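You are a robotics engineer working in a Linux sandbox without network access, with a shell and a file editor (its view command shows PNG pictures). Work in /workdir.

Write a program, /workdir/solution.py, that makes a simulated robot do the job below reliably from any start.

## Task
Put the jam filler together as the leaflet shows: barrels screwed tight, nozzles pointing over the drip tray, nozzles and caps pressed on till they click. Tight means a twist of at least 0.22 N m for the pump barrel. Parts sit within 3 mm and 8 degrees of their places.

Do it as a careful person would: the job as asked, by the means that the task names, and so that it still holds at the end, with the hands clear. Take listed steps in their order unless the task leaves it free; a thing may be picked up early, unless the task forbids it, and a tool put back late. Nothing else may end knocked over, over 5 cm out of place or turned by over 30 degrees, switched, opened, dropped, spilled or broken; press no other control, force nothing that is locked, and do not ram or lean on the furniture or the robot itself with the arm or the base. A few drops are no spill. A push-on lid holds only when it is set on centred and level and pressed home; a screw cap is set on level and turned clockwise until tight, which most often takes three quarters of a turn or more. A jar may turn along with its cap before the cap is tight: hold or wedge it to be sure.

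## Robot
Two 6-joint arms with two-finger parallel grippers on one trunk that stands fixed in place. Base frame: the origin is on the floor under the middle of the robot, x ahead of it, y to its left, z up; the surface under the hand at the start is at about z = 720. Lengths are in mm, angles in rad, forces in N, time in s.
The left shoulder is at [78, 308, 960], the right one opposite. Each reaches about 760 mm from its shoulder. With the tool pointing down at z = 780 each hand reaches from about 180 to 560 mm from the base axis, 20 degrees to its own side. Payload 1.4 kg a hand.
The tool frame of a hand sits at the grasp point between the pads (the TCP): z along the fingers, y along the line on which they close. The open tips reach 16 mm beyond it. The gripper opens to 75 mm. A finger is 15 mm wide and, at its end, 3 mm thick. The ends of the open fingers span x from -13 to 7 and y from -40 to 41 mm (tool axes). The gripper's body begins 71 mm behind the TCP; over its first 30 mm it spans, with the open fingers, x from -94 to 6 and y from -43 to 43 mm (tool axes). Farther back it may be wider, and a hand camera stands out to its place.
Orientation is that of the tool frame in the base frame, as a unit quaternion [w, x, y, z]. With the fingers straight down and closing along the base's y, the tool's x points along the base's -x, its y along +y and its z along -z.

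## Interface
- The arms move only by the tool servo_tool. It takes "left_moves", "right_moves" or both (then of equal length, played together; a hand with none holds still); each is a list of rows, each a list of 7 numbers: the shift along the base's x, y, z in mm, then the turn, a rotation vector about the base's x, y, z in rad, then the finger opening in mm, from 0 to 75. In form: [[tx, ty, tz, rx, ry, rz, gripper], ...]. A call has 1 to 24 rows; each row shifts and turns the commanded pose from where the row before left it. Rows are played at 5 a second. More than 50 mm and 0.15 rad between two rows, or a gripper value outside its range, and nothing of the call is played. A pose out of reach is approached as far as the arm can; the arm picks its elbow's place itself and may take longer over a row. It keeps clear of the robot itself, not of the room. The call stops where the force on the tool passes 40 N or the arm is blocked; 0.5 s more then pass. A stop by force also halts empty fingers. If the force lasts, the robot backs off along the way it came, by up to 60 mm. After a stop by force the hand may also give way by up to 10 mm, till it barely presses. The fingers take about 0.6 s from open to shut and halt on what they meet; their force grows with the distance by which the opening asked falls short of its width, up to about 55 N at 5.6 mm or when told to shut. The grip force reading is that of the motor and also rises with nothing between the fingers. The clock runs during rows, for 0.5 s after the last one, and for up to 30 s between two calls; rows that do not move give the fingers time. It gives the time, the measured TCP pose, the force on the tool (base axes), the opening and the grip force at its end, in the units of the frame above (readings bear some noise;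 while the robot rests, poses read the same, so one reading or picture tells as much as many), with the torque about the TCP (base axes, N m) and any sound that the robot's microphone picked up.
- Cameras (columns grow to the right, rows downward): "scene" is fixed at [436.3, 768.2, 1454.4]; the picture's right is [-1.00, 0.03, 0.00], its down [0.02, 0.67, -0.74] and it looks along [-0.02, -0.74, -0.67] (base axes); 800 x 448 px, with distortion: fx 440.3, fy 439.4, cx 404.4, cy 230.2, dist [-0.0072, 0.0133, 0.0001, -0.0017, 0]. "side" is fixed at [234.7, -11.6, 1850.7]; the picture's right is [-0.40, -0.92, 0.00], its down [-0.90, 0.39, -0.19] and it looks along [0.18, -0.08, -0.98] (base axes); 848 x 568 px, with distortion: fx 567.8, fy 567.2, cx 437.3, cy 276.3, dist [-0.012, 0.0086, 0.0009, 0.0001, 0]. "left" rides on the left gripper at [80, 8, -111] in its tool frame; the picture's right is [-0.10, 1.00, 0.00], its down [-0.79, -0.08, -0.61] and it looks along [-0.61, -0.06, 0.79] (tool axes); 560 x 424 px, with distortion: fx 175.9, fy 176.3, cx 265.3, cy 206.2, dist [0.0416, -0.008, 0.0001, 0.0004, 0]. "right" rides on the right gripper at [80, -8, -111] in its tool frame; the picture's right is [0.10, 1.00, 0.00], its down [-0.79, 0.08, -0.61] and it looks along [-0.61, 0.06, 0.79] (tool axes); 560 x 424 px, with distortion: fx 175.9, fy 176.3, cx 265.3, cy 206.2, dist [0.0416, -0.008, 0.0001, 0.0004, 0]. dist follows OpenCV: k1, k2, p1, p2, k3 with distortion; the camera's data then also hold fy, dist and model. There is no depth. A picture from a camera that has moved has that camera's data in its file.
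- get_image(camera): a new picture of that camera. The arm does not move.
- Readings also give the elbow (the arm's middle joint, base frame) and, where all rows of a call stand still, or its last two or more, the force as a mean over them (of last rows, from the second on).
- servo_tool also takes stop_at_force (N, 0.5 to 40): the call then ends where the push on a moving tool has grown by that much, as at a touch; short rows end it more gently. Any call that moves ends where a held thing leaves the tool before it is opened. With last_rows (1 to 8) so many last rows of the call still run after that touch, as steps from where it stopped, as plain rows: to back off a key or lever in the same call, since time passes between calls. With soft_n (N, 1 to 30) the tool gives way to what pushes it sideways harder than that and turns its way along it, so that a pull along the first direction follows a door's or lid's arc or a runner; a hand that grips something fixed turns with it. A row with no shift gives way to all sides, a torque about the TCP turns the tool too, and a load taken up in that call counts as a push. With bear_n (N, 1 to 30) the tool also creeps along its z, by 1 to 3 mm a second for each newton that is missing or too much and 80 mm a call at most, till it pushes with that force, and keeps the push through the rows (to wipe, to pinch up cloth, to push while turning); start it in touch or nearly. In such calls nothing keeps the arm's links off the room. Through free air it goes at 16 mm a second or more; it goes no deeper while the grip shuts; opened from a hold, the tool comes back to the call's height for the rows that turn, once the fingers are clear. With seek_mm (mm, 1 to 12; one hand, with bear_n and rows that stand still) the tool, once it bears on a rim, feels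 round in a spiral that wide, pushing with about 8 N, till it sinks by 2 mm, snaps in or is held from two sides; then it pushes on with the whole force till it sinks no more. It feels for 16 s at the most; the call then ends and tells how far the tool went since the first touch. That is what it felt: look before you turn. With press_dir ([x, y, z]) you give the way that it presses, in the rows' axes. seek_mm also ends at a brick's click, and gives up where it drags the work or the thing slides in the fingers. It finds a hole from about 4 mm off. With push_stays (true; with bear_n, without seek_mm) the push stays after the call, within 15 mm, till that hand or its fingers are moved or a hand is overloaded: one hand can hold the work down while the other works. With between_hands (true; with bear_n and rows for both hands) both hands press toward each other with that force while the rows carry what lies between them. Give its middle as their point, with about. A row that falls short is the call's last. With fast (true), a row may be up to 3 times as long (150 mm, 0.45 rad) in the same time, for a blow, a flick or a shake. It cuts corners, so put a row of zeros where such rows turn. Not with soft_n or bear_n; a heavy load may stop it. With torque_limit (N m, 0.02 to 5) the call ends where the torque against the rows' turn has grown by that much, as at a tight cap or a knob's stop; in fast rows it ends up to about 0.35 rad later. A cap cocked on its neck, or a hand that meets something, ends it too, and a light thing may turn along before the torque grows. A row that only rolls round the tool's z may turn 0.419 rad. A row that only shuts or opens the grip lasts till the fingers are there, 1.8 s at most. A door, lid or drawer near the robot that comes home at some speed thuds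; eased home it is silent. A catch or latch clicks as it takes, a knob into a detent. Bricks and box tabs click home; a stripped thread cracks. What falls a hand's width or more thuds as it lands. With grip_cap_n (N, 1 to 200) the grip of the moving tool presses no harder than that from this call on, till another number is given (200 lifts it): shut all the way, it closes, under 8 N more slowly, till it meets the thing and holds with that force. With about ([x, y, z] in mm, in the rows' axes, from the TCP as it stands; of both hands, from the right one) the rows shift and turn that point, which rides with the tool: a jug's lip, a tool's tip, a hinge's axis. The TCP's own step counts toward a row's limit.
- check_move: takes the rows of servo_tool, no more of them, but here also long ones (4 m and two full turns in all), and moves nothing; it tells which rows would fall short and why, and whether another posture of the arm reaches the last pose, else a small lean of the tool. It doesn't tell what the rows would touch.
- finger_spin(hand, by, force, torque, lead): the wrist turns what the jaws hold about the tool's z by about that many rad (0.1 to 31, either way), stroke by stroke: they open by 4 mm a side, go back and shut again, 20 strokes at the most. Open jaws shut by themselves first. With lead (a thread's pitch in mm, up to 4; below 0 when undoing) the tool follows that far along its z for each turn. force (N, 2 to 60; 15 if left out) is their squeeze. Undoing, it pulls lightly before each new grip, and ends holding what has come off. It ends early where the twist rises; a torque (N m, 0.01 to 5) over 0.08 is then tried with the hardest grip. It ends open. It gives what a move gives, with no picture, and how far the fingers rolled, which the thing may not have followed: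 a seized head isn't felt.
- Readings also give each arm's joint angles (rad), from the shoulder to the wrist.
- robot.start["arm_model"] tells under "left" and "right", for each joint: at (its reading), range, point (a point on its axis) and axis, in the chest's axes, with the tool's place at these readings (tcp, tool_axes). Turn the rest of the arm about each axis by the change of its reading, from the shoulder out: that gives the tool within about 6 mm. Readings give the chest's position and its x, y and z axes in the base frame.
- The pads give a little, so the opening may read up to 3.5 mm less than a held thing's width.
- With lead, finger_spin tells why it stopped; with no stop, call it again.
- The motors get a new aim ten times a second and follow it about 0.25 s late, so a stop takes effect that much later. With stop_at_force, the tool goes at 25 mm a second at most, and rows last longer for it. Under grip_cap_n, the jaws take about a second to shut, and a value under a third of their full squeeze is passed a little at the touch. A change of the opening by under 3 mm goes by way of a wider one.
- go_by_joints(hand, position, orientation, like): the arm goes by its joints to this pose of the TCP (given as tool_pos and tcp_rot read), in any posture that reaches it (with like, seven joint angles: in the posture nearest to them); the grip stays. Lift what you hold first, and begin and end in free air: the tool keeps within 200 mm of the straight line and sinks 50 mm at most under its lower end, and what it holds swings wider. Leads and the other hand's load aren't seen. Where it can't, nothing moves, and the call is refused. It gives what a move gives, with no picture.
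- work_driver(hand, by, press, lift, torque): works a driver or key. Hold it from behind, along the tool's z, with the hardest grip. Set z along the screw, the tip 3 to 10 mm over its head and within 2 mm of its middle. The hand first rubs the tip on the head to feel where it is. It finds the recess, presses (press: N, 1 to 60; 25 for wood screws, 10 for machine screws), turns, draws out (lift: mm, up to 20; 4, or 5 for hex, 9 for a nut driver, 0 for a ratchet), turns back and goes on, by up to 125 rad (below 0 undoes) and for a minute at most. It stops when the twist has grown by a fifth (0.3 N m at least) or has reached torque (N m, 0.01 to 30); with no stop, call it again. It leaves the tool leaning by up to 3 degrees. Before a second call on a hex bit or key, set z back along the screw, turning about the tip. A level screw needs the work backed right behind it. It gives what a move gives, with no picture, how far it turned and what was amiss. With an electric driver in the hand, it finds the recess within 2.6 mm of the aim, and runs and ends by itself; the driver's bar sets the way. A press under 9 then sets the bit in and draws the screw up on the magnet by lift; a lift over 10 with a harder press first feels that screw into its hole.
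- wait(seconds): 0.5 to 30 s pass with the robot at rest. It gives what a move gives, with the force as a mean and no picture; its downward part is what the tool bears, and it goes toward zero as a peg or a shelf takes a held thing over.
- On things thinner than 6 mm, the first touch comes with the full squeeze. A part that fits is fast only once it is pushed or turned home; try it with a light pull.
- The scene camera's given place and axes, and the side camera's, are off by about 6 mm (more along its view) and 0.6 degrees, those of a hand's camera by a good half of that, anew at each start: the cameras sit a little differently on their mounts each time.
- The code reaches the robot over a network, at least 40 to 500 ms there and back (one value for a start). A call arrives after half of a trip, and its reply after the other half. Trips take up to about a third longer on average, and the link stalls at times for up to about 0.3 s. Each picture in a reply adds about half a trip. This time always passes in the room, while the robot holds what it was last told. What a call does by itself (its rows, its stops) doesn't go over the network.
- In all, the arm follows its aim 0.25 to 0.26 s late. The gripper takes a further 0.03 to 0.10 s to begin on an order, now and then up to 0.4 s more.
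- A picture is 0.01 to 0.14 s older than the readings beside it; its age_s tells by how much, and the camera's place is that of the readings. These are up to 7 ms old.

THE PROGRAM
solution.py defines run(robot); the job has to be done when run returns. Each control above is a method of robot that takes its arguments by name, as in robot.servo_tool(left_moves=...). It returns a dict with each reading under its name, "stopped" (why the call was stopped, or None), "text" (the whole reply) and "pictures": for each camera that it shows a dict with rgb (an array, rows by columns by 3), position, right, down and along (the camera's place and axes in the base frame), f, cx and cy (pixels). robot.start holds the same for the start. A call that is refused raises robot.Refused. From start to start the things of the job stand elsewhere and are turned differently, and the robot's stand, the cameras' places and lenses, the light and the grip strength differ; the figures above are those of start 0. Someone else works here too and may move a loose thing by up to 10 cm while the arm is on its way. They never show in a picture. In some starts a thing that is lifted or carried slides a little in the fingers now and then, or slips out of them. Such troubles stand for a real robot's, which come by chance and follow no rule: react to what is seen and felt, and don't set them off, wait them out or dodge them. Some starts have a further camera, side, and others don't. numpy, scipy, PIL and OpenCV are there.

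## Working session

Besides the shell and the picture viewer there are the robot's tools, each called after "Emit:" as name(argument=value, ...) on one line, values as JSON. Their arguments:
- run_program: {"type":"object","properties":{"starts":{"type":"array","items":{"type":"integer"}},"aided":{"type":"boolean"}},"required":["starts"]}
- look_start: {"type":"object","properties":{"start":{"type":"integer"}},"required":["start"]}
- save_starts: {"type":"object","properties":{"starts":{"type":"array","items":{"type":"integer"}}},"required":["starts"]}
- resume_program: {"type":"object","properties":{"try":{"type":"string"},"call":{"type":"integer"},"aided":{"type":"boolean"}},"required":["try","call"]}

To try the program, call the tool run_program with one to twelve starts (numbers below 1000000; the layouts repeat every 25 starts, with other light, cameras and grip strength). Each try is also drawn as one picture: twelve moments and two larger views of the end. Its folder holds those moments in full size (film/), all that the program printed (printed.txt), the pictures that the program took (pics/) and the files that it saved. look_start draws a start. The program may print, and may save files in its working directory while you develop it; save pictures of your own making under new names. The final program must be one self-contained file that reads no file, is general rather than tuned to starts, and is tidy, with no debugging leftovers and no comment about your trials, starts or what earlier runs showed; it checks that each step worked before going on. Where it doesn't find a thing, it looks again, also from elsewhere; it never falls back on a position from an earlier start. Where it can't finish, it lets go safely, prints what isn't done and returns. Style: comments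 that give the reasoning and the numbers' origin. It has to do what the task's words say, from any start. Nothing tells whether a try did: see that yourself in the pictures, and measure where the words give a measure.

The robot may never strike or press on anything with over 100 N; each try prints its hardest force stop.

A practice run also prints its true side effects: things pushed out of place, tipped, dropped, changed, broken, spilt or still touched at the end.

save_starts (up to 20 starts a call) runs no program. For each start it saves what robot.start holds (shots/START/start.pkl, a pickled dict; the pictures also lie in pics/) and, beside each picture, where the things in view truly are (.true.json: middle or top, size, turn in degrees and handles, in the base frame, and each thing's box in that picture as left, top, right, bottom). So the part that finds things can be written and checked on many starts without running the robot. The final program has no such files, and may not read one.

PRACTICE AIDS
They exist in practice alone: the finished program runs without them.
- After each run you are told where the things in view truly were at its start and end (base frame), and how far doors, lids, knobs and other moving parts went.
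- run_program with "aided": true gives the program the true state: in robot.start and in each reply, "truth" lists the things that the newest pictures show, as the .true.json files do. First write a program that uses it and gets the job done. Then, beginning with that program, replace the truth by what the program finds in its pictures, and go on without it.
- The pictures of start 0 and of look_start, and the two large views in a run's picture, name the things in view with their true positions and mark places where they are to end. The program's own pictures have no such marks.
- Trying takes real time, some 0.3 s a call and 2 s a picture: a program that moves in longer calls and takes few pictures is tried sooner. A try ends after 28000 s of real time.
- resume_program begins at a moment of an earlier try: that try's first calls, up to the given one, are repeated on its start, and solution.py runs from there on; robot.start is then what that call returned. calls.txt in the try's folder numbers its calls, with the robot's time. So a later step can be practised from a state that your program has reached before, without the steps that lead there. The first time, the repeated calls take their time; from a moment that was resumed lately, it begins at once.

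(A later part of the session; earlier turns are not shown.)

```bash
cd /workdir; cat src/m3_world.py src/m4_find.py
```

```text
from m2_shapes import *  #DEV


# --------------------------------------------------------------------------
# Pictures
# --------------------------------------------------------------------------

def lookup(image, uv):
    uv = uv.astype(np.float32)
    flat = np.resize(uv.reshape(-1, 2), (-(-uv[..., 0].size // 2000), 2000, 2))   # remap limits the sides
    out = cv2.remap(image, flat, None, cv2.INTER_LINEAR)
    return out.reshape((-1,) + image.shape[2:])[:uv[..., 0].size].reshape(uv.shape[:-1] + image.shape[2:])


def camera_pose(picture):
    u, _, v = np.linalg.svd(np.array([picture[k] for k in ("right", "down", "along")], float).T)
    pose = shift(picture["position"])
    pose[:3, :3] = u @ v
    return pose


class View:
    """A picture, its lens, and the best guess of where it was taken from."""

    def __init__(self, picture, hand=None):
        self.pose, self.hand = camera_pose(picture), hand
        self.focal = np.array([picture["f"], picture.get("fy", picture["f"])])
        self.centre = np.array([picture["cx"], picture["cy"]])
        self.dist = picture.get("dist", (0.0,) * 5)
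        self.slot = None            # set once the view has a pose of its own in the filter
        self.robot = []             # the robot's own parts, as they stood
        self.maps = {}
        rgb = np.asarray(picture["rgb"], np.float32)
        self.size = np.array(rgb.shape[1::-1])
        # Brightness and colour cast differ, so the table's colour is scaled to (1, 1, 1).
        table = np.stack(np.meshgrid(np.arange(340, 700, 12), np.arange(-450, 550, 12), [TABLE]), -1)
        uv, seen = self.project(table.reshape(-1, 3))
        colours = lookup(rgb, uv[seen]) if seen.sum() > 100 else rgb[::8, ::8].reshape(-1, 3)
        bright = colours.sum(1)
        low, high = np.percentile(bright, (35, 70))
        grey = np.median(colours[(bright >= low) & (bright <= high)], 0)
        self.image = cv2.GaussianBlur(rgb / np.maximum(grey, 5), (0, 0), 0.6)
        self.rgb = picture["rgb"]  #DEV

    def project(self, points, margin=3):
        """Pixels of points in the base frame, and which of them fall into the picture."""
        c = (points - self.pose[:3, 3]) @ self.pose[:3, :3]
        depth = np.maximum(c[..., 2], 1e-3)
        x, y = c[..., 0] / depth, c[..., 1] / depth
        r2 = np.minimum(x * x + y * y, 5.0)         # the lens model folds back beyond the corners
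        k1, k2, p1, p2, k3 = self.dist
        k = 1 + r2 * (k1 + r2 * (k2 + r2 * k3))
        u = self.focal[0] * (x * k + 2 * p1 * x * y + p2 * (r2 + 2 * x * x)) + self.centre[0]
        v = self.focal[1] * (y * k + p1 * (r2 + 2 * y * y) + 2 * p2 * x * y) + self.centre[1]
        seen = ((depth > 12) & (r2 < 5) & (u > margin) & (v > margin)
                & (u < self.size[0] - 1 - margin) & (v < self.size[1] - 1 - margin))
        return np.stack([np.where(seen, u, -9), np.where(seen, v, -9)], -1), seen

    def gradient(self, points):
        """How the pixels (2 rows) of points in view change as the points move."""
        uv = self.project(points, -9)[0]
        return np.stack([(self.project(points + 0.02 * axis, -9)[0] - uv) / 0.02 for axis in np.eye(3)], -1)

    def colour(self, paint, uv, blur=0.0):
        """How much these pixels look like this paint, from 0 to 1."""
        if ("colour", paint, blur) not in self.maps:
            top = self.image.max(2)
            if paint == DARK:
                amount = (0.6 - top) * 5
            else:
                lead = self.image[..., paint] - np.delete(self.image, paint, 2).max(2)
                amount = (lead / (top + 0.15) - 0.12) * (3, 5, 6)[paint]
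            amount = (np.clip(amount, 0, 1) * 255).astype(np.uint8)
            self.maps["colour", paint, blur] = cv2.GaussianBlur(amount, (0, 0), blur) if blur else amount
        return lookup(self.maps["colour", paint, blur], uv) / np.float32(255)

    def slopes(self, paint, uv):
        """The picture's blurred gradient at these pixels, in the direction of this paint."""
        key = "slopes", min(paint, DARK)
        if key not in self.maps:
            shade = cv2.GaussianBlur(self.image @ PAINTS[key[1]], (0, 0), 0.8)
            self.maps[key] = np.dstack([cv2.Sobel(shade, -1, *d, scale=500) for d in ((1, 0), (0, 1))]).astype(np.int16)
        return lookup(self.maps[key], uv) / np.float32(-4000 if paint == LIGHT else 4000)

    def nearest_edges(self, uv, normal, paint, spread):
        """Along each normal, the offset (px) and steepness of the likeliest edge of that paint."""
        reach = np.ceil(2.2 * spread.max()) + 1.5
        s = np.arange(-reach, reach + 0.1, 0.5)
        line = uv[:, None] + s[:, None] * normal[:, None]
        sideways = (normal[:, ::-1] * (0.7, -0.7))[:, None]
        profile = (lookup(self.image, line + sideways) + lookup(self.image, line - sideways)) / 2
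        fall = profile[:, :-2] - profile[:, 2:]
        steep = np.where((paint == STEEL)[:, None], np.abs(fall.mean(2)), (fall @ PAINTS[paint][..., None])[..., 0])
        a, b, c = steep[:, :-2], steep[:, 1:-1], steep[:, 2:]
        merit = ((b >= a) & (b > c)) * np.sqrt(np.clip(b, 0, 0.4)) * np.exp(-0.5 * (s[2:-2] / spread[:, None]) ** 2)
        best = np.arange(len(uv)), merit.argmax(1)
        a, b, c = a[best], b[best], c[best]
        return s[2:-2][best[1]] + 0.25 * (a - c) / np.minimum(a - 2 * b + c, -1e-6), b * (merit[best] > 0.01)


class Edges:
    """Edge points of the model: whose they are, where, along and outward, their paint, weight and length,
    and whether they are outline."""

    def __init__(self, *columns):
        self.columns = columns
        self.owner, self.point, self.along, self.out, self.paint, self.weight, self.length, self.outer = columns[:8]

    def only(self, keep):
        return Edges(*(c[keep] for c in self.columns))

    def seen_by(self, view):
        """Add the pixel, the outward normal there, and how a shift of the point moves it along that."""
        self.uv, gradient = view.project(self.point)[0], view.gradient(self.point)
        along, out = ((gradient @ v[..., None])[..., 0] for v in (self.along, self.out))
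        self.normal = along[:, ::-1] * (1, -1) / (norm(along)[:, None] + 1e-9)
        self.normal *= np.where((self.normal * out).sum(1) < 0, -1, 1)[:, None]
        self.gradient = (self.normal[:, None] @ gradient)[:, 0]
        self.weight = self.weight * np.minimum(norm(along) * self.length / 4, 1)
        return self


# --------------------------------------------------------------------------
# The world model: one Kalman filter over the arms' errors and all poses
# --------------------------------------------------------------------------

class Thing:
    """A rigid thing. Its pose is given in its holder: another thing, a hand, or (None) the room."""

    def __init__(self, kind, pose, holder=None):
        self.kind, self.shape, self.pose, self.holder = kind, SHAPES.get(kind), pose, holder
        self.slot = None
        self.fitted = False         # whether it has gone into the filler


def screws(pose, axes=np.eye(3)):
    """How six small steps of a pose (shifts along the axes, turns about them through its origin)
    move space: each column is (v, w) with dX = v + w x X."""
    return np.block([[axes, np.cross(pose[:3, 3], axes.T).T], [np.zeros((3, 3)), axes]])


# An arm's errors: joint zeros, play, where the arm stands, the camera's mount, and sag per lever.
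ZERO, PLAY, STAND, MOUNT, SAG = slice(0, 6), slice(6, 12), slice(12, 15), slice(15, 21), slice(21, 24)
PLAY_SPREAD = np.array([2.0, 2.0, 3.0, 3.5, 3.5, 4.0]) * 1e-3
ARM_SPREAD = np.r_[[0.02] * 3, [0.06] * 3, PLAY_SPREAD, [10.0] * 3, [3.5] * 3, [0.005] * 3, [0.008] * 3]
EDGE_NOISE = 0.5                    # px, for 4 px of a clear edge
NARROW, WIDE = (4, 2.2, 1.3, 0.9), (8, 5, 3, 2, 1.3, 0.9)       # px; how far edges are looked for, round by round


def agreement(seen, things):
    """From what a fit returned: the share of these things' outline that was found, and how much was due."""
    due, share = np.array([seen.get(t, (0, 0)) for t in things]).T
    return due @ share / (due.sum() + 1e-6), due.sum()


def doubtful(seen, things, least, enough):
    """Whether enough of these things' outline was due, and less than the least share was found."""
    share, due = agreement(seen, things)
    return due > enough and share < least


class World:
    def __init__(self):
        self.things = []
        self.errors = {h: np.zeros(len(ARM_SPREAD)) for h in HANDS}
        self.arm_slot = {h: np.arange(len(ARM_SPREAD)) + i * len(ARM_SPREAD) for i, h in enumerate(HANDS)}
        # Blur makes outlines seem a little larger or smaller than they are. Unless that is learnt for each
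        # shape, it passes for distance: 0.3 mm on a radius of 15 mm is 3 mm at a hand camera's range.
        self.swell = np.zeros(len(SHAPES))
        self.swell_slot = np.arange(len(SHAPES)) + 2 * len(ARM_SPREAD)
        self.cov = np.diag(np.r_[ARM_SPREAD, ARM_SPREAD, [0.4] * len(SHAPES)] ** 2)
        self.posed = []             # the things and views that have a slot in cov
        self.joints, self.width, self.mount, self.fixed, self.frame_cache = {}, {}, {}, {}, {}

    # ---- the arms

    @staticmethod
    def levers(hand, q):
        """Gravity's lever (in 100 mm) on the elbow and the next two joints, through the gripper."""
        frames = chain(hand, q)
        points, axes = joint_lines(hand, frames)
        middle = apply(frames[-1], [(-44.0, 0, -110)])
        return np.cross(axes, middle - points)[..., 2:5, 2] / -100

    def joint_error(self, hand, q):
        e = self.errors[hand]
        error = e[ZERO] + e[PLAY] + 0 * q
        error[..., 2:5] += e[SAG] * self.levers(hand, q)
        return error

    def read(self, hand, pose):
        """Take in the tool pose that the motors give. The joints' play changes as they move."""
        q = inverse(hand, pose)[0]
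        keep = np.exp(-np.abs(q - self.joints.get(hand, q)) / 0.25 - 0.02)
        slot = self.arm_slot[hand][PLAY]
        self.errors[hand][PLAY] *= keep
        self.cov[slot] *= keep[:, None]
        self.cov[:, slot] *= keep
        self.cov[slot, slot] += (1 - keep ** 2) * PLAY_SPREAD ** 2
        self.joints[hand] = q

    def frames(self, hand):
        q, errors = self.joints[hand], self.errors[hand]
        key = q.tobytes() + errors.tobytes()
        if self.frame_cache.get(hand, (None,))[0] != key:
            self.frame_cache[hand] = key, [shift(errors[STAND]) @ f for f in chain(hand, q + self.joint_error(hand, q))]
        return self.frame_cache[hand][1]

    def tool(self, hand):
        """Where the tool truly is."""
        return self.frames(hand)[-1]

    def pose_at(self, hand, q):
        """Where the tool truly is at these joint readings."""
        return shift(self.errors[hand][STAND]) @ forward(hand, q + self.joint_error(hand, q))

    def joints_for(self, hand, pose):
        """The joint readings at which the tool truly has this pose, and their room to the limits."""
        q, room = inverse(hand, shift(-self.errors[hand][STAND]) @ pose)
        q = q - self.joint_error(hand, q)
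        return q, np.minimum(room, np.minimum(np.minimum(q - JOINT_LOW, JOINT_HIGH - q).min(-1), q[..., 2] - 0.44))

    def robot_parts(self, hand):
        """The arm as things: the gripper held in the hand, the links standing in the room."""
        frames = self.frames(hand)
        return ([Thing(("finger", s), shift(0, s * self.width[hand] / 2, 0), hand) for s in (-1, 1)]
                + [Thing("palm", np.eye(4), hand), Thing("upper arm", frames[1]),
                   Thing("forearm", frames[2]), Thing("wrist", frames[3])])

    # ---- poses and their uncertainty

    def pose(self, thing):
        if thing is None:
            return np.eye(4)
        if isinstance(thing, str):
            return self.tool(thing)
        return self.pose(thing.holder) @ thing.pose

    def leverage(self, thing):
        """How each number in the filter moves this thing, hand or view (6 rows as in screws)."""
        out = np.zeros((6, len(self.cov)))
        if isinstance(thing, str):
            points, axes = joint_lines(thing, self.frames(thing))
            joints, slot = np.vstack([np.cross(points, axes).T, axes.T]), self.arm_slot[thing]
            out[:, slot[ZERO]] = out[:, slot[PLAY]] = joints
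            out[:3, slot[STAND]] = np.eye(3)
            out[:, slot[SAG]] = joints[:, 2:5] * self.levers(thing, self.joints[thing])
        elif isinstance(thing, View):
            if thing.slot is None:
                out = self.leverage(thing.hand)
                out[:, self.arm_slot[thing.hand][MOUNT]] = screws(thing.pose, self.tool(thing.hand)[:3, :3])
            else:
                out[:, thing.slot] = screws(thing.pose)
        elif thing is not None:
            out = self.leverage(thing.holder)
            if thing.slot is not None:
                out[:, thing.slot] = screws(self.pose(thing), self.pose(thing.holder)[:3, :3])
        return out

    def give_slot(self, item, spread=np.zeros(6), tied=None):
        """Enter a pose into the filter: tied (6 rows) to what is there, with that much more doubt."""
        tied = np.zeros((6, len(self.cov))) if tied is None else tied
        cross = tied @ self.cov
        if item.slot is None:
            item.slot = np.arange(6) + len(self.cov)
            self.cov, cross, tied = np.pad(self.cov, (0, 6)), np.pad(cross, ((0, 0), (0, 6))), np.pad(tied, ((0, 0), (0, 6)))
            self.posed.append(item)
        self.cov[item.slot], self.cov[:, item.slot] = cross, cross.T
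        self.cov[np.ix_(item.slot, item.slot)] = cross @ tied.T + np.diag(np.square(spread))

    def drop_slot(self, item):
        self.cov = np.delete(np.delete(self.cov, item.slot, 0), item.slot, 1)
        self.posed.remove(item)
        for other in self.posed:
            other.slot = other.slot - 6 * (other.slot > item.slot)
        item.slot = None

    def put(self, thing, holder, pose, spread):
        """Say where a thing is in a holder, and how well that is known."""
        thing.holder, thing.pose = holder, pose
        self.give_slot(thing, spread)
        if thing not in self.things:
            self.things.append(thing)
        return thing

    def forget(self, thing):
        self.things.remove(thing)
        self.drop_slot(thing)

    def doubt(self, thing, spread, pivot=None):
        """The thing may have shifted, and turned about its origin or a pivot, by that much in its holder."""
        spread = np.diag(np.asarray(spread, float))
        if pivot is not None:
            spread[:3, 3:] = np.cross(spread[3:, 3:], thing.pose[:3, 3] - pivot).T
        self.cov[np.ix_(thing.slot, thing.slot)] += spread @ spread.T

    def hand_over(self, thing, holder):
        """The thing stays where it is, and goes with another holder from now on."""
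        pose = self.pose(thing)
        tied = np.linalg.solve(screws(pose, self.pose(holder)[:3, :3]), self.leverage(thing) - self.leverage(holder))
< truncated lines 301-355 >
...    for i, thing in enumerate(things):
            pose = self.pose(thing)
            points, along, out, paint, weight, outer = thing.shape.outline(apply(inv(pose), view.pose[:3, 3]))
            points = points + self.swell[KINDS.index(thing.kind)] * outer[:, None] * out
            columns.append((np.full(len(points), i), apply(pose, points), along @ pose[:3, :3].T,
                            out @ pose[:3, :3].T, paint, weight, thing.shape.edges[:, 15], outer,
                            np.arange(len(points)),  #DEV
                            ))
        e = Edges(*(np.concatenate(c) for c in zip(*columns)))
        e = e.only((e.weight > 0) & view.project(e.point, 6)[1])
        # The gripper's solids are drawn generously and would hide its own edges.
        but = np.array([t if t in view.robot else None for t in things])[e.owner]
        screens = things if alone else dict.fromkeys(things + self.things + view.robot)
        return e.only(~self.hidden(view, e.point, screens, but)).seen_by(view)

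    def fit(self, view, things=None, spreads=NARROW):
        """Update the filter so that the model's edges lie on the picture's, searching ever more narrowly.

        Returns for each thing how much edge should show (in lengths of 4 px) and the share found.
        """
        if things is None:
            things = self.things + [p for p in view.robot if view.hand and p.holder == view.hand]
        total = np.zeros(len(self.cov))
        for spread in spreads:
            e = self.edges(view, things)
            if len(e.point) < 5:
                return {thing: (0.0, 0.0) for thing in things}
            camera, push = self.leverage(view), np.hstack([e.gradient, np.cross(e.point, e.gradient)])
            slopes = np.zeros((len(push), len(self.cov)))
            for i in np.unique(e.owner):
                own = e.owner == i
                slopes[own] = push[own] @ (self.leverage(things[i]) - camera)
                slopes[own, self.swell_slot[KINDS.index(things[i].kind)]] = ((e.gradient * e.out).sum(1) * e.outer)[own]
            used = np.flatnonzero(np.abs(slopes).max(0) > 1e-7)
            slopes, prior = slopes[:, used], self.cov[np.ix_(used, used)]
            window = np.minimum(spread, np.sqrt(((slopes @ prior) * slopes).sum(1) * 3 + 0.8))
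            offset, steep = view.nearest_edges(e.uv, e.normal, e.paint, window)
            clear = steep ** 2 / (steep ** 2 + 0.05 ** 2)
            target, miss = offset + slopes @ total[used], offset
            for _ in range(4):
                weight = e.weight * clear / (1 + (miss / (0.7 * window)) ** 2) ** 2 / EDGE_NOISE ** 2
                info = slopes.T @ (slopes * weight[:, None])
                blend = np.eye(len(used)) + info @ prior
                pull = np.linalg.solve(blend, slopes.T @ (weight * target))
                miss = target - slopes @ (prior @ pull)
            step = self.cov[:, used] @ pull - total
            self.correct(step, view)
            total += step
        self.cov -= self.cov[:, used] @ np.linalg.solve(blend, info) @ self.cov[used]
        self.cov = (self.cov + self.cov.T) / 2
        self.last = e, miss, steep, things  #DEV
        found = (np.abs(miss) < 0.8) & (steep > 0.035)
        due, got = (np.bincount(e.owner, e.weight * k, len(things)) for k in (1, found))
        return {thing: (due[i], got[i] / max(due[i], 1e-6)) for i, thing in enumerate(things)}

    def aim(self, view):
        """A hand's camera may look several degrees off at first, too far for the edges to be matched:
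        try turns of it, keep the one that puts the most spots on their colours, and feed it to the filter."""
        spots = {paint: np.vstack([np.zeros((0, 3))] + [apply(self.pose(t), t.shape.spots) for t in self.things
                                                       if t.shape.paint == paint and t.holder not in HANDS and t.kind != "rack"])
                 for paint in (RED, GREEN, BLUE)}
        eye, best = view.pose[:3, 3], np.zeros(3)
        for degrees, count, blur in ((1.5, 6, 2.5), (0.5, 3, 1.0)):
            steps = np.radians(degrees) * np.arange(-count, count + 1)
            turns = best + np.stack(np.meshgrid(steps, steps, steps), -1).reshape(-1, 3)
            back = Rotation.from_rotvec(turns).as_matrix()
            score = -0.5 * (norm(turns) / 0.1) ** 2
            for paint, points in spots.items():
                if len(points):
                    score += view.colour(paint, view.project(eye + (points - eye) @ back)[0], blur).sum(1)
            best = turns[score.argmax()]
        # The turn found stands for shifts as well, so it is the spots' pixels that are measured.
        points = np.vstack(list(spots.values()))
        goal, seen = view.project(eye + (points - eye) @ Rotation.from_rotvec(best).as_matrix())
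        total = np.zeros(len(self.cov))
        for _ in range(3):
            uv, still = view.project(points)
            pts, miss = points[seen & still], (goal - uv)[seen & still].ravel()
            gradient = view.gradient(pts).reshape(-1, 3)
            slopes = -np.hstack([gradient, np.cross(pts.repeat(2, 0), gradient)]) @ self.leverage(view)
            gain = self.cov @ slopes.T @ np.linalg.inv(slopes @ self.cov @ slopes.T + 36 * np.eye(len(miss)))
            step = gain @ (miss + slopes @ total) - total
            self.correct(step, view)
            total += step

    def snapshot(self):
        return (self.cov.copy(), {h: e.copy() for h, e in self.errors.items()}, self.swell,
                [(item, item.pose) for item in self.posed])

    def restore(self, snapshot, view):
        cov, errors, self.swell, poses = snapshot
        self.cov, self.errors = cov.copy(), {h: e.copy() for h, e in errors.items()}
        for item, pose in poses:
            item.pose = pose
        self.correct(np.zeros(len(cov)), view)

    def family(self, fixture):
        return [t for t in self.things if fixture in (t, t.holder)]

    def take_in(self, view, anew=False):
        """Fit a picture. If what stands in the room doesn't match, try in turn what would explain that: more
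        play in the joints or a fixture that has slid; an elbow that stands up to 0.06 rad higher than it reads,
        as it can at full stretch; and, with anew, a camera that looks several degrees off.
        Returns what fit does, or None (and learns nothing) where all that fails."""
        before, best = self.snapshot(), (0.5, None, self.snapshot())
        standing = [t for t in self.things if t.holder not in HANDS]
        astray = []
        for level in range(2 if not view.hand else 5 if anew else 4):
            self.restore(before, view)
            if level and view.hand:
                slot = self.arm_slot[view.hand][PLAY]
                self.cov[slot, slot] += (0.02 if level == 4 else 0.012) ** 2
                self.errors[view.hand][PLAY][2] -= (0, 0, 0.03, 0.06, 0)[level]
                self.correct(np.zeros(len(self.cov)), view)
            for fixture in astray if level == 1 else ():
                self.doubt(fixture, [4, 4, 0, 0, 0, 0.02])
            if level == 4:
                self.aim(view)
            seen = self.fit(view, spreads=WIDE if level else NARROW)
            # No single thing is to decide, since it may have been moved; an empty picture passes.
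            due, share = np.array([(min(seen[t][0], 40), seen[t][1]) for t in standing] + [(8, 0.6)]).T
            score = due @ share / due.sum()
            astray = [t for t in standing if t.kind in FIXTURES and doubtful(seen, self.family(t), 0.45, 40)]
            self.level = level  #DEV
            if score > 0.5 and not astray:
                return seen
            if score - 0.05 * level > best[0]:
                best = score - 0.05 * level, seen, self.snapshot()
        self.restore(best[2], view)
        self.level = 9  #DEV
        return best[1]
from m3_world import *  #DEV


# --------------------------------------------------------------------------
# Finding things
# --------------------------------------------------------------------------

REACHABLE = (245.0, 830.0, -560.0, 700.0)       # the part of the table that is searched: x from, to, y from, to
GRID = 3.0                                      # mm; about a pixel or two in a view of the whole table
HERE = np.zeros((1, 3))


def grid(xs, ys, z=0.0):
    return np.stack(np.meshgrid(xs, ys, [z], indexing="ij"), -1)[:, :, 0]


def on_table(x, y, yaw=0.0):
    return shift(x, y, TABLE) @ turn(2, yaw)


def around(pose, reach):
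    return pose[0, 3] - reach, pose[0, 3] + reach, pose[1, 3] - reach, pose[1, 3] + reach


def edge_scores(world, views, thing, offsets=HERE, alone=False):
    """The share of the thing's outline that the views show, with the thing shifted by each offset."""
    got, due = np.zeros(len(offsets)), np.full(len(offsets), 6.0)
    for view in views:
        e = world.edges(view, [thing], alone)
        stride = 1 + len(e.point) // 70
        for paint in np.unique(e.paint):
            pick = np.flatnonzero(e.paint == paint)[::stride]
            uv, seen = view.project(e.point[pick] + offsets[:, None])
            slope, normal = view.slopes(paint, uv), e.normal[pick].astype(np.float32)
            across = -(slope[..., 0] * normal[:, 0] + slope[..., 1] * normal[:, 1])
            along = np.abs(slope[..., 0] * normal[:, 1] - slope[..., 1] * normal[:, 0])
            clear = np.clip((np.abs(across) if paint == STEEL else across) - along, 0, None)
            got += (clear / (clear + 0.03)) @ e.weight[pick] * stride
            due += (0.3 + 0.7 * seen) @ e.weight[pick] * stride
    return got / due


def colour_votes(world, views, paint, points):
    """For each point, how much the views that can see it agree that it has this paint."""
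    got, due = np.zeros(len(points)), np.full(len(points), 0.1)
    for view in views:
        uv, seen = view.project(points)
        amount = view.colour(paint, uv)
        seen[seen] = ~world.hidden(view, points[seen], world.things + view.robot)
        got += amount * seen
        due += seen
    return got / due


def by_colour(world, views, kind, area, count):
    """Places in the area where the kind's spots have their colour, and its surroundings have not."""
    shape = SHAPES[kind]
    pad = norm(shape.spots[:, :2]).max() + 20
    places = grid(np.arange(area[0] - pad, area[1] + pad, GRID), np.arange(area[2] - pad, area[3] + pad, GRID),
                  TABLE + shape.spots[0, 2])
    votes = np.vstack([colour_votes(world, views, shape.paint, rows.reshape(-1, 3)).reshape(rows.shape[:2])
                       for rows in np.array_split(places, 1 + places.size // 100000)]).astype(np.float32)
    half = int(pad / GRID)
    cells = grid(*[np.arange(-half, half + 1) * GRID] * 2)
    yaws = np.arange(1 if kind in ROUND else 48 if kind in ("rack", "nozzle") else 24) * np.pi / 24
    best, which = np.full(votes.shape, -1, np.float32), np.zeros(votes.shape)
    for yaw in yaws:
        gap = norm(cells[:, :, None, :2] - apply(turn(2, yaw), shape.spots)[:, :2]).min(2)
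        inside, outside = gap < GRID, (gap > 15) & (gap < 19)
        score = cv2.filter2D(votes, -1, inside / inside.sum() - 0.7 * outside / outside.sum())
        which[score > best], best = yaw, np.maximum(score, best)
    peaks = np.argwhere((best == cv2.dilate(best, np.ones((9, 9)))) & (best > 0.35))
    peaks = sorted(map(tuple, peaks), key=lambda p: -best[p])
    return [(on_table(*places[p][:2], which[p]), best[p]) for p in peaks
            if area[0] <= places[p][0] <= area[1] and area[2] <= places[p][1] <= area[3]][:count]


def by_edges(world, views, kind, area, count, yaws=(0.0,)):
    """Places in the area where the kind's outline shows. The outline is drawn anew for each 100 mm tile."""
    found = []
    tile = grid(*[np.arange(-16, 17) * GRID] * 2)
    for x in np.arange(area[0] + 48, area[1] + 48, 33 * GRID):
        for y in np.arange(area[2] + 48, area[3] + 48, 33 * GRID):
            near = sorted(views, key=lambda v: norm(v.pose[:3, 3] - (x, y, TABLE)) / v.focal[0]
                          + 9 * ~v.project(np.array([x, y, TABLE]))[1])[:4]
            for yaw in yaws:
                score = edge_scores(world, near, Thing(kind, on_table(x, y, yaw)), tile.reshape(-1, 3), True)
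                score = score.reshape(tile.shape[:2])
                for p in map(tuple, np.argwhere(score == cv2.dilate(score, np.ones((11, 11))))):
                    found.append((on_table(x + tile[p][0], y + tile[p][1], yaw), score[p]))
    kept = []
    for pose, score in sorted(found, key=lambda f: -f[1])[:30 * count]:
        if len(kept) < count and not overlaps(world, Thing(kind, pose)) and all(
                norm((pose - other)[:3, 3]) > 12 for other, _ in kept):
            kept.append((pose, score))
    return kept


def overlaps(world, thing):
    """Whether the thing would stand in something that is already known."""
    pose = world.pose(thing)
    inner = apply(pose, (thing.shape.corners - thing.shape.ball[0]) * 0.7 + thing.shape.ball[0])
    for other in world.things:
        back = inv(world.pose(other))
        if other is not thing and other.kind != "room" and other.holder not in HANDS and (
                other.shape.distance(apply(back, inner)).min() < -1
                or norm((back @ pose)[:3, 3]) < 15 and other.kind == thing.kind):
            return True
    return False


def refine(world, views, thing, reach):
    """The best score that the thing's outline gets near its pose, and the pose that gets it."""
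    steps = np.arange(-reach, reach + 1, GRID / 2)
    offsets = grid(steps, steps).reshape(-1, 3)
    pose, own = world.pose(thing), thing.pose
    best = (-1.0, pose)
    for yaw in [0.0] if thing.kind in ROUND and lean_of(pose) < 0.1 else (0.0, -0.04, 0.04, -0.08, 0.08):
        turned = stepped(pose, np.array([0, 0, 0, 0, 0, yaw]))
        thing.pose = inv(world.pose(thing.holder)) @ turned
        score = edge_scores(world, views, thing, offsets)
        best = max(best, (score.max(), shift(offsets[score.argmax()]) @ turned), key=lambda b: b[0])
    thing.pose = own
    return best


def candidates(world, views, kind, area, count, yaw=0.0):
    """Likely poses of upright things of this kind in the area, as (score, pose), the best first.
    The score is that of the outline, less where the colour is poor."""
    if len(SHAPES[kind].spots):
        rough = [(pose, min(colour + 0.2, 1)) for pose, colour in by_colour(world, views, kind, area, count + 3)]
    elif kind in ROUND:
        rough = [(pose, 1) for pose, _ in by_edges(world, views, kind, area, count + 8)]
    else:
        rough = [(pose, 1) for pose, _ in by_edges(world, views, kind, area, count + 2, yaw + np.radians(range(-9, 10, 3)))]
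    fine = [(*refine(world, views, Thing(kind, pose), 9), colour) for pose, colour in rough]
    return sorted(((score * colour, pose) for score, pose, colour in fine), key=lambda c: -c[0])
```

```bash
cd /workdir; sed -n 298,358p src/m3_world.py; cat src/m5_plan.py
```

```text
        """The thing stays where it is, and goes with another holder from now on."""
        pose = self.pose(thing)
        tied = np.linalg.solve(screws(pose, self.pose(holder)[:3, :3]), self.leverage(thing) - self.leverage(holder))
        thing.holder, thing.pose = holder, inv(self.pose(holder)) @ pose
        self.give_slot(thing, tied=tied)

    def keep_view(self, view, camera=None):
        """Give a view a pose of its own, so that it can serve after the arms have moved on."""
        view.robot = [Thing(p.kind, self.pose(p)) for p in view.robot]
        self.give_slot(view, tied=np.linalg.solve(screws(view.pose), self.leverage(camera or view)))

    def correct(self, step, view):
        for hand in HANDS:
            self.errors[hand] += step[self.arm_slot[hand]]
        self.swell = self.swell + step[self.swell_slot]
        for item in self.posed:
            item.pose = stepped(item.pose, step[item.slot])
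        if view.slot is None:
            view.pose = self.tool(view.hand) @ stepped(self.mount[view.hand], self.errors[view.hand][MOUNT])

    # ---- pictures

    def new_view(self, camera, picture):
        view = View(picture, camera if camera in HANDS else None)
        if view.hand:
            self.read(camera, view.pose @ inv(self.mount[camera]))
            self.correct(np.zeros(len(self.cov)), view)
        view.robot = [part for hand in HANDS for part in self.robot_parts(hand)]
        self.cov[self.swell_slot, self.swell_slot] += 0.04 ** 2     # it changes with what lies behind the edge
        if not view.hand:
            if camera not in self.fixed:
                self.fixed[camera] = Thing("camera", view.pose)
                self.give_slot(self.fixed[camera], [6.0] * 3 + [0.011] * 3)     # the task's 6 mm and 0.6 degrees
            view.pose = self.fixed[camera].pose
            self.keep_view(view, self.fixed[camera])
        return view

    def hidden(self, view, points, screens, but=None):
        """Which points the screens hide from the camera; but names, for each point, a thing that is not to count."""
        eye = view.pose[:3, 3]
        rays = (points - eye) / norm(points - eye)[:, None]
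        hit = np.zeros(len(points), bool)
        for thing in screens:
            pose = self.pose(thing)
            middle, size = apply(pose, thing.shape.ball[0]), thing.shape.ball[1]
            far = norm(middle - eye)
            near = ~hit & ((size >= far) | (rays @ (middle - eye) > np.sqrt(max(far ** 2 - size ** 2, 0))))
            if but is not None:
                near &= but != thing
            if near.any():
                back = inv(pose)
                hit[near] = thing.shape.hides(apply(back, eye), apply(back, points[near]))
        return hit

    def edges(self, view, things, alone=False):
        """The edge points of these things that the view should show, with the rest of the room there or not."""
        columns = []
        for i, thing in enumerate(things):
            pose = self.pose(thing)
            points, along, out, paint, weight, outer = thing.shape.outline(apply(inv(pose), view.pose[:3, 3]))
            points = points + self.swell[KINDS.index(thing.kind)] * outer[:, None] * out
from m4_find import *  #DEV
from collections import namedtuple
from functools import lru_cache


# --------------------------------------------------------------------------
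# Planning: what is in the way, how to hold a part, which way to go
# --------------------------------------------------------------------------

AMPLE = 25.0                        # mm; more clearance than this is not worked out
TRUNK = Thing("trunk", np.eye(4))
FINGERTIPS = np.array([0.0, 0.0, 10.0])         # the middle of the pads' ends, in the tool's frame


def other_hand(hand):
    return HANDS[hand == "left"]


def park_pose(hand):
    """Drawn in over the robot's own edge of the table, clear of the other arm's work and of the walls."""
    return shift(240, 330 * SIDE[hand], 990) @ tool(0, 0)


def parked(hand):
    frames = chain(hand, inverse(hand, park_pose(hand))[0])
    return [Thing(kind, frames[i]) for kind, i in (("upper arm", 1), ("forearm", 2), ("wrist", 3), ("palm", -1))]


PARKED = {hand: parked(hand) for hand in HANDS}


@lru_cache
def finger_balls(opening):
    """Balls (x, y, z, radius) over both fingers. The radii are margins, which grow away from the tips."""
    zs, backs, thicks = np.array(FINGER[::-1], float).T
    balls = []
    for z in np.linspace(16, -58, 11):
        back, thick = np.interp(z, zs, backs), np.interp(z, zs, thicks)
        for i, x in enumerate(np.linspace(7, back, int((7 - back) / 12) + 2)):
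            for y in (0, thick) if i == 0 or x == back else (thick,):
                balls += [(x, sign * (opening / 2 + y), z, 1.5 + (16 - z) / 20) for sign in (-1, 1)]
    return np.array(balls)


def body_balls(hand):
    """Balls over the gripper's body, its motor, the camera's stalk and, last, the camera."""
    return np.array([(x, y, -86, 21) for x in np.linspace(-79, -9, 5) for y in np.linspace(-30, 30, 4)]
                    + [(-44, 0, z, 40) for z in (-115, -145, -175)]
                    + [(x, 0, -120, 17) for x in (0, 18, 36, 54, 72)] + [(92, 8 * SIDE[hand], -116, 25)], float)


def gaps(world, points, radii, things):
    """For each row of balls, its least distance from the things."""
    least = np.full(len(points), AMPLE)
    for thing in things:
        pose = world.pose(thing)
        middle, size = thing.shape.ball
        row, ball = np.nonzero(norm(points - apply(pose, middle)) < size + radii + AMPLE)
        if len(row):
            np.minimum.at(least, row, thing.shape.distance(apply(inv(pose), points[row, ball])) - radii[ball])
    return least


def clearance(world, hand, poses, q, opening, part=None, carried=False):
    """How far the arm keeps from everything in these tool poses. The fingers may graze the table, and touch
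    the part. The other arm is parked meanwhile."""
    things = [t for t in world.things if t is not part and t.holder not in HANDS] + [TRUNK] + PARKED[other_hand(hand)]
    rough = [t for t in things if t.kind == "room"]     # drawn so generously that a part may stand inside it
    frames = chain(hand, q)
    fingers, body = finger_balls(round(opening)), body_balls(hand)
    links = np.concatenate([apply(frames[2], [(x, 0, 55.0) for x in (0, 80, 160)]),
                            apply(frames[3], [(0, 0, 0), (0, 0, -WRIST), (60, 0, -WRIST)])], 1)
    bulk = np.concatenate([apply(poses, body[:, :3]), links], 1), np.r_[body[:, 3], [60.0] * 3, [50.0] * 3]
    tips = apply(poses, fingers[:, :3]), fingers[:, 3]
    found = [gaps(world, *bulk, things), (bulk[0][..., 2] - bulk[1]).min(1) - TABLE,
             gaps(world, *tips, [t for t in things if t not in rough]), np.maximum(5 + gaps(world, *tips, rough), 1),
             np.where((tips[0][..., 2] - tips[1]).min(1) > TABLE - 3.5, AMPLE, -AMPLE)]
    camera = apply(poses, body[-1:, :3])
    for link, frame in (("upper arm", frames[1]), ("forearm", frames[2])):
        found.append(SHAPES[link].distance(apply(inv(frame), camera)[:, 0]) - body[-1, 3])
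    if carried:
        corners = apply(poses, apply(part.pose, part.shape.corners))
        found.append(gaps(world, corners, np.full(corners.shape[1], 4.0), things))
    return np.min(found, 0)


# A way to hold a part: the tool's pose in the part's frame, the width between the pads,
# and the openings to come with and to leave with.
Grip = namedtuple("Grip", "pose width opening release tilt")

# Where each kind is held: x, y, heading, the height of the fingertips above its foot, and the width there.
# The hopper is wider than the jaws and the tray lies close by the block, so these are pinched by a wall.
HOLDS = {
    "tray": [(53.7, 0, h, 9, 2.5) for h in (-np.pi / 2, np.pi / 2)] + [(0, y, 0, 9, 2.5) for y in (-23.7, 23.7)],
    "nozzle": [(0, 0, h, 17, 20.4) for h in np.radians(np.arange(-45, 46, 7.5))],
    "valve": [(0, 0, 0, 12.3, 13.2)],
    "ring": [(0, 0, 0, 0, 45.6)],
    "barrel": [(0, 0, 0, 42, 41.5)],
    "piston": [(0, 0, 0, 58, 14)],
    "bar": [(0, 0, 0, 10, 20.4), (0, 0, np.pi / 2, 11.5, 62)],
    "cap": [(0, 0, 0, 6, 22.6)],
    "hopper": [(0, y, 0, 101, 4) for y in (-43, 43)],
    "follower": [(0, 0, 0, 44, 16.8)],
    "lid": [(0, 0, 0, 15, 18.6)],
}
TILTS = np.radians(np.arange(-10, 66, 5))


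def grips(kind):
    """The arms reach the filler only with the tool leaning forward, so each hold comes in many tilts.
    The lowest corner of the fingertips stays at the hold's height, with the pads' middle on the part's."""
    out = []
    for x, y, heading, height, width in HOLDS[kind]:
        for tilt in TILTS:
            pose = (shift(x, y, height) @ turn(2, heading) @ shift(-7 * (1 - tilt / 0.8), 0, 0)
                    @ tool(0, tilt) @ shift(-7, 0, -16))
            out.append(Grip(pose, width, min(width + 19, 75), width + 9, tilt))
    return out


def twins(kind):
    """The turns about its axis that leave a part as it was."""
    return turn(2, np.linspace(0, 2 * np.pi, 48 if kind in ROUND else 1 if kind == "nozzle" else 2, endpoint=False))


class Site:
    """A pose of a part with the way straight up from it, and what it costs a hand to hold the part there:
    for each grip and each of the part's twins, more near the joints' limits, and inf beyond them.
    A part is never held quite as planned, so once it is in the hand, the margins are let off by slack (mm)."""

    def __init__(self, world, hand, part, pose, rise, ways, slack=0.0):
        self.world, self.hand, self.part, self.slack = world, hand, part, slack
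        self.poses = (shift(0, 0, np.linspace(0, rise, 3))[:, None, None] @ pose @ twins(part.kind)
                      @ np.array([g.pose for g in ways])[:, None])
        self.q, room = world.joints_for(hand, self.poses)
        room, q = room.min(0), self.q[0]
        self.costs = np.where(room > 0.02 - slack / 100, 3 * np.clip(1 - room / 0.3, 0, None) ** 2
                              + 0.15 * q[..., 5] ** 2 + 0.5 * (q[..., 4] - np.pi / 2) ** 2, np.inf)

    def best(self, i, opening):
        """The cost of grip i with what is in the way counted in, and the twin that gives it."""
        costs, able = self.costs[i].copy(), np.isfinite(self.costs[i])
        if not able.any():
            return np.inf, None
        gap = clearance(self.world, self.hand, self.poses[:, i, able].reshape(-1, 4, 4),
                        self.q[:, i, able].reshape(-1, 6), opening, self.part).reshape(3, -1).min(0)
        costs[able] += np.where(gap > -self.slack, 4 * np.clip(1 - gap / 9, 0, None) ** 2, np.inf)
        return costs.min(), twins(self.part.kind)[costs.argmin()]


# A plan: which hand holds the part how, and as which of its twins it is taken up and set down.
Plan = namedtuple("Plan", "cost hand grip take give")


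def best_plan(world, part, source, goal, rise, hands=HANDS):
    """The cheapest way for one hand to take the part from source to goal, which it enters from rise above.
    Setting down counts more than taking up, and an upright tool sees and presses better than a leaning one."""
    ways, tries, best = grips(part.kind), [], Plan(np.inf, None, None, None, None)
    for hand in hands:
        take, give = Site(world, hand, part, source, 50, ways), Site(world, hand, part, goal, rise, ways)
        tries += [(take.costs[i].min() + 1.5 * give.costs[i].min() + 2.5 * grip.tilt ** 2, i, take, give)
                  for i, grip in enumerate(ways)]
    for least, i, take, give in sorted(tries, key=lambda t: t[0]):
        if least >= best.cost:
            break
        (a, first), (b, second) = take.best(i, ways[i].opening), give.best(i, ways[i].release)
        cost = a + 1.5 * b + 2.5 * ways[i].tilt ** 2
        if cost < best.cost:
            best = Plan(cost, take.hand, ways[i], first, second)
    return best


def stroke_plan(world, hand, barrel, pose):
    """How this hand can best turn a barrel that has this pose: the merit, the grip, and the headings at which
    a stroke begins and ends. Long strokes are best, by an upright tool, and not at the arm's full stretch."""
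    ways, best = grips("barrel"), (-np.inf, None, 0, 0)
    site = Site(world, hand, barrel, pose, 12, ways)
    headings = wrap(yaw_of(twins("barrel")))
    order = np.argsort(headings)
    for i, grip in enumerate(ways):
        free = site.costs[i] < 2.4
        if free.any():
            free[free] = clearance(world, hand, site.poses[0, i, free], site.q[0, i, free], grip.opening, barrel) > 3
        for able, bonus in ((free, 0), (free & (site.q[:, i, :, 2].min(0) > 0.68), 1.2)):
            for run in np.split(order, np.flatnonzero(~able[order])):
                run = headings[run[able[run]]]
                if len(run) > 3:
                    middle, half = (run[0] + run[-1]) / 2, min((run[-1] - run[0]) / 2, 1.2)
                    merit = bonus + 2 * half - abs(grip.tilt)
                    best = max(best, (merit, grip, middle + half, middle - half), key=lambda b: b[0])
    return best


def free_places(world, hand, part, near):
    """Points of the table with room for the part and the fingers, the handiest first."""
    places = grid(np.arange(300, 520, 30), np.arange(-420, 500, 30), TABLE).reshape(-1, 3)
    posts = places[:, None] + np.array([4, 15, 40])[:, None] * UP
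    others = [t for t in world.things if t is not part and t.holder not in HANDS]
    room = gaps(world, posts, np.full(3, norm(part.shape.corners[:, :2]).max() + 20), others)
    cost = norm(places[:, :2] - (380, 220 * SIDE[hand])) + 0.3 * norm(places[:, :2] - near[:2]) - 6 * room
    return places[[i for i in np.argsort(cost) if room[i] > 0]]


def within_reach(world, hand, pose, spare=0.15):
    """The joints for this pose, drawn back toward the shoulder as far as is needed."""
    back = (shoulder(hand) - pose[:3, 3]) * (1, 1, 0)
    q, room = world.joints_for(hand, shift(np.arange(0, 240, 4)[:, None] * back / norm(back)) @ pose)
    return q[np.argmax(np.minimum(room, spare) - 1e-4 * np.arange(len(room)))]


def route(world, hand, goal, opening, part=None):
    """Joint angles at the corners of a way to the goal: up, across and down. It crosses above the tallest
    loose part, since one may have been moved, and higher where that clears the filler better."""
    ends = world.tool(hand), goal
    first, last = world.joints[hand], world.joints_for(hand, goal)[0]
    below = np.vstack([finger_balls(round(opening))[:, :3], body_balls(hand)[-1:, :3] + (18, 0, 18)]
                      + ([apply(part.pose, part.shape.corners)] if part else []))
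    hang = max(p[2, 3] - apply(p, below)[:, 2].min() for p in ends)
    near = norm(ends[0][:2, 3] - goal[:2, 3]) < 40
    best = (-np.inf, None)
    for floor in ([0] if near else []) + [110, 140, 170, 200, 230, 260]:
        tops = [within_reach(world, hand, shift(0, 0, TABLE + floor + hang - p[2, 3]) @ p)
                if p[2, 3] < TABLE + floor + hang else q for p, q in zip(ends, (first, last))]
        corners = np.array([first, *tops, last])
        q = np.vstack([np.linspace(a, b, int(np.abs(b - a).max() / 0.035) + 2) for a, b in zip(corners, corners[1:])])
        poses = world.pose_at(hand, q)
        gap = clearance(world, hand, poses, q, opening, part, part is not None)
        # The ends are as they are; away from them the arm is to keep more and more distance.
        away = np.minimum(*(norm(poses[:, :3, 3] - p[:3, 3]) / 4 + g for p, g in zip(ends, gap[[0, -1]])))
        merit = (gap - np.minimum(away, 20)).min()
        if merit > best[0] + 1:
            best = merit, corners
        if merit > -3:
            break
    return best[1]


def overhead(world, hand, pose, load):
    """The pose, raised as far as is needed to keep well clear of everything."""
    for rise in range(0, 200, 20):
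        q = within_reach(world, hand, shift(0, 0, rise) @ pose)
        raised = world.pose_at(hand, q)
        if clearance(world, hand, raised[None], q[None], 75, load, load is not None)[0] > 20:
            break
    return raised
```

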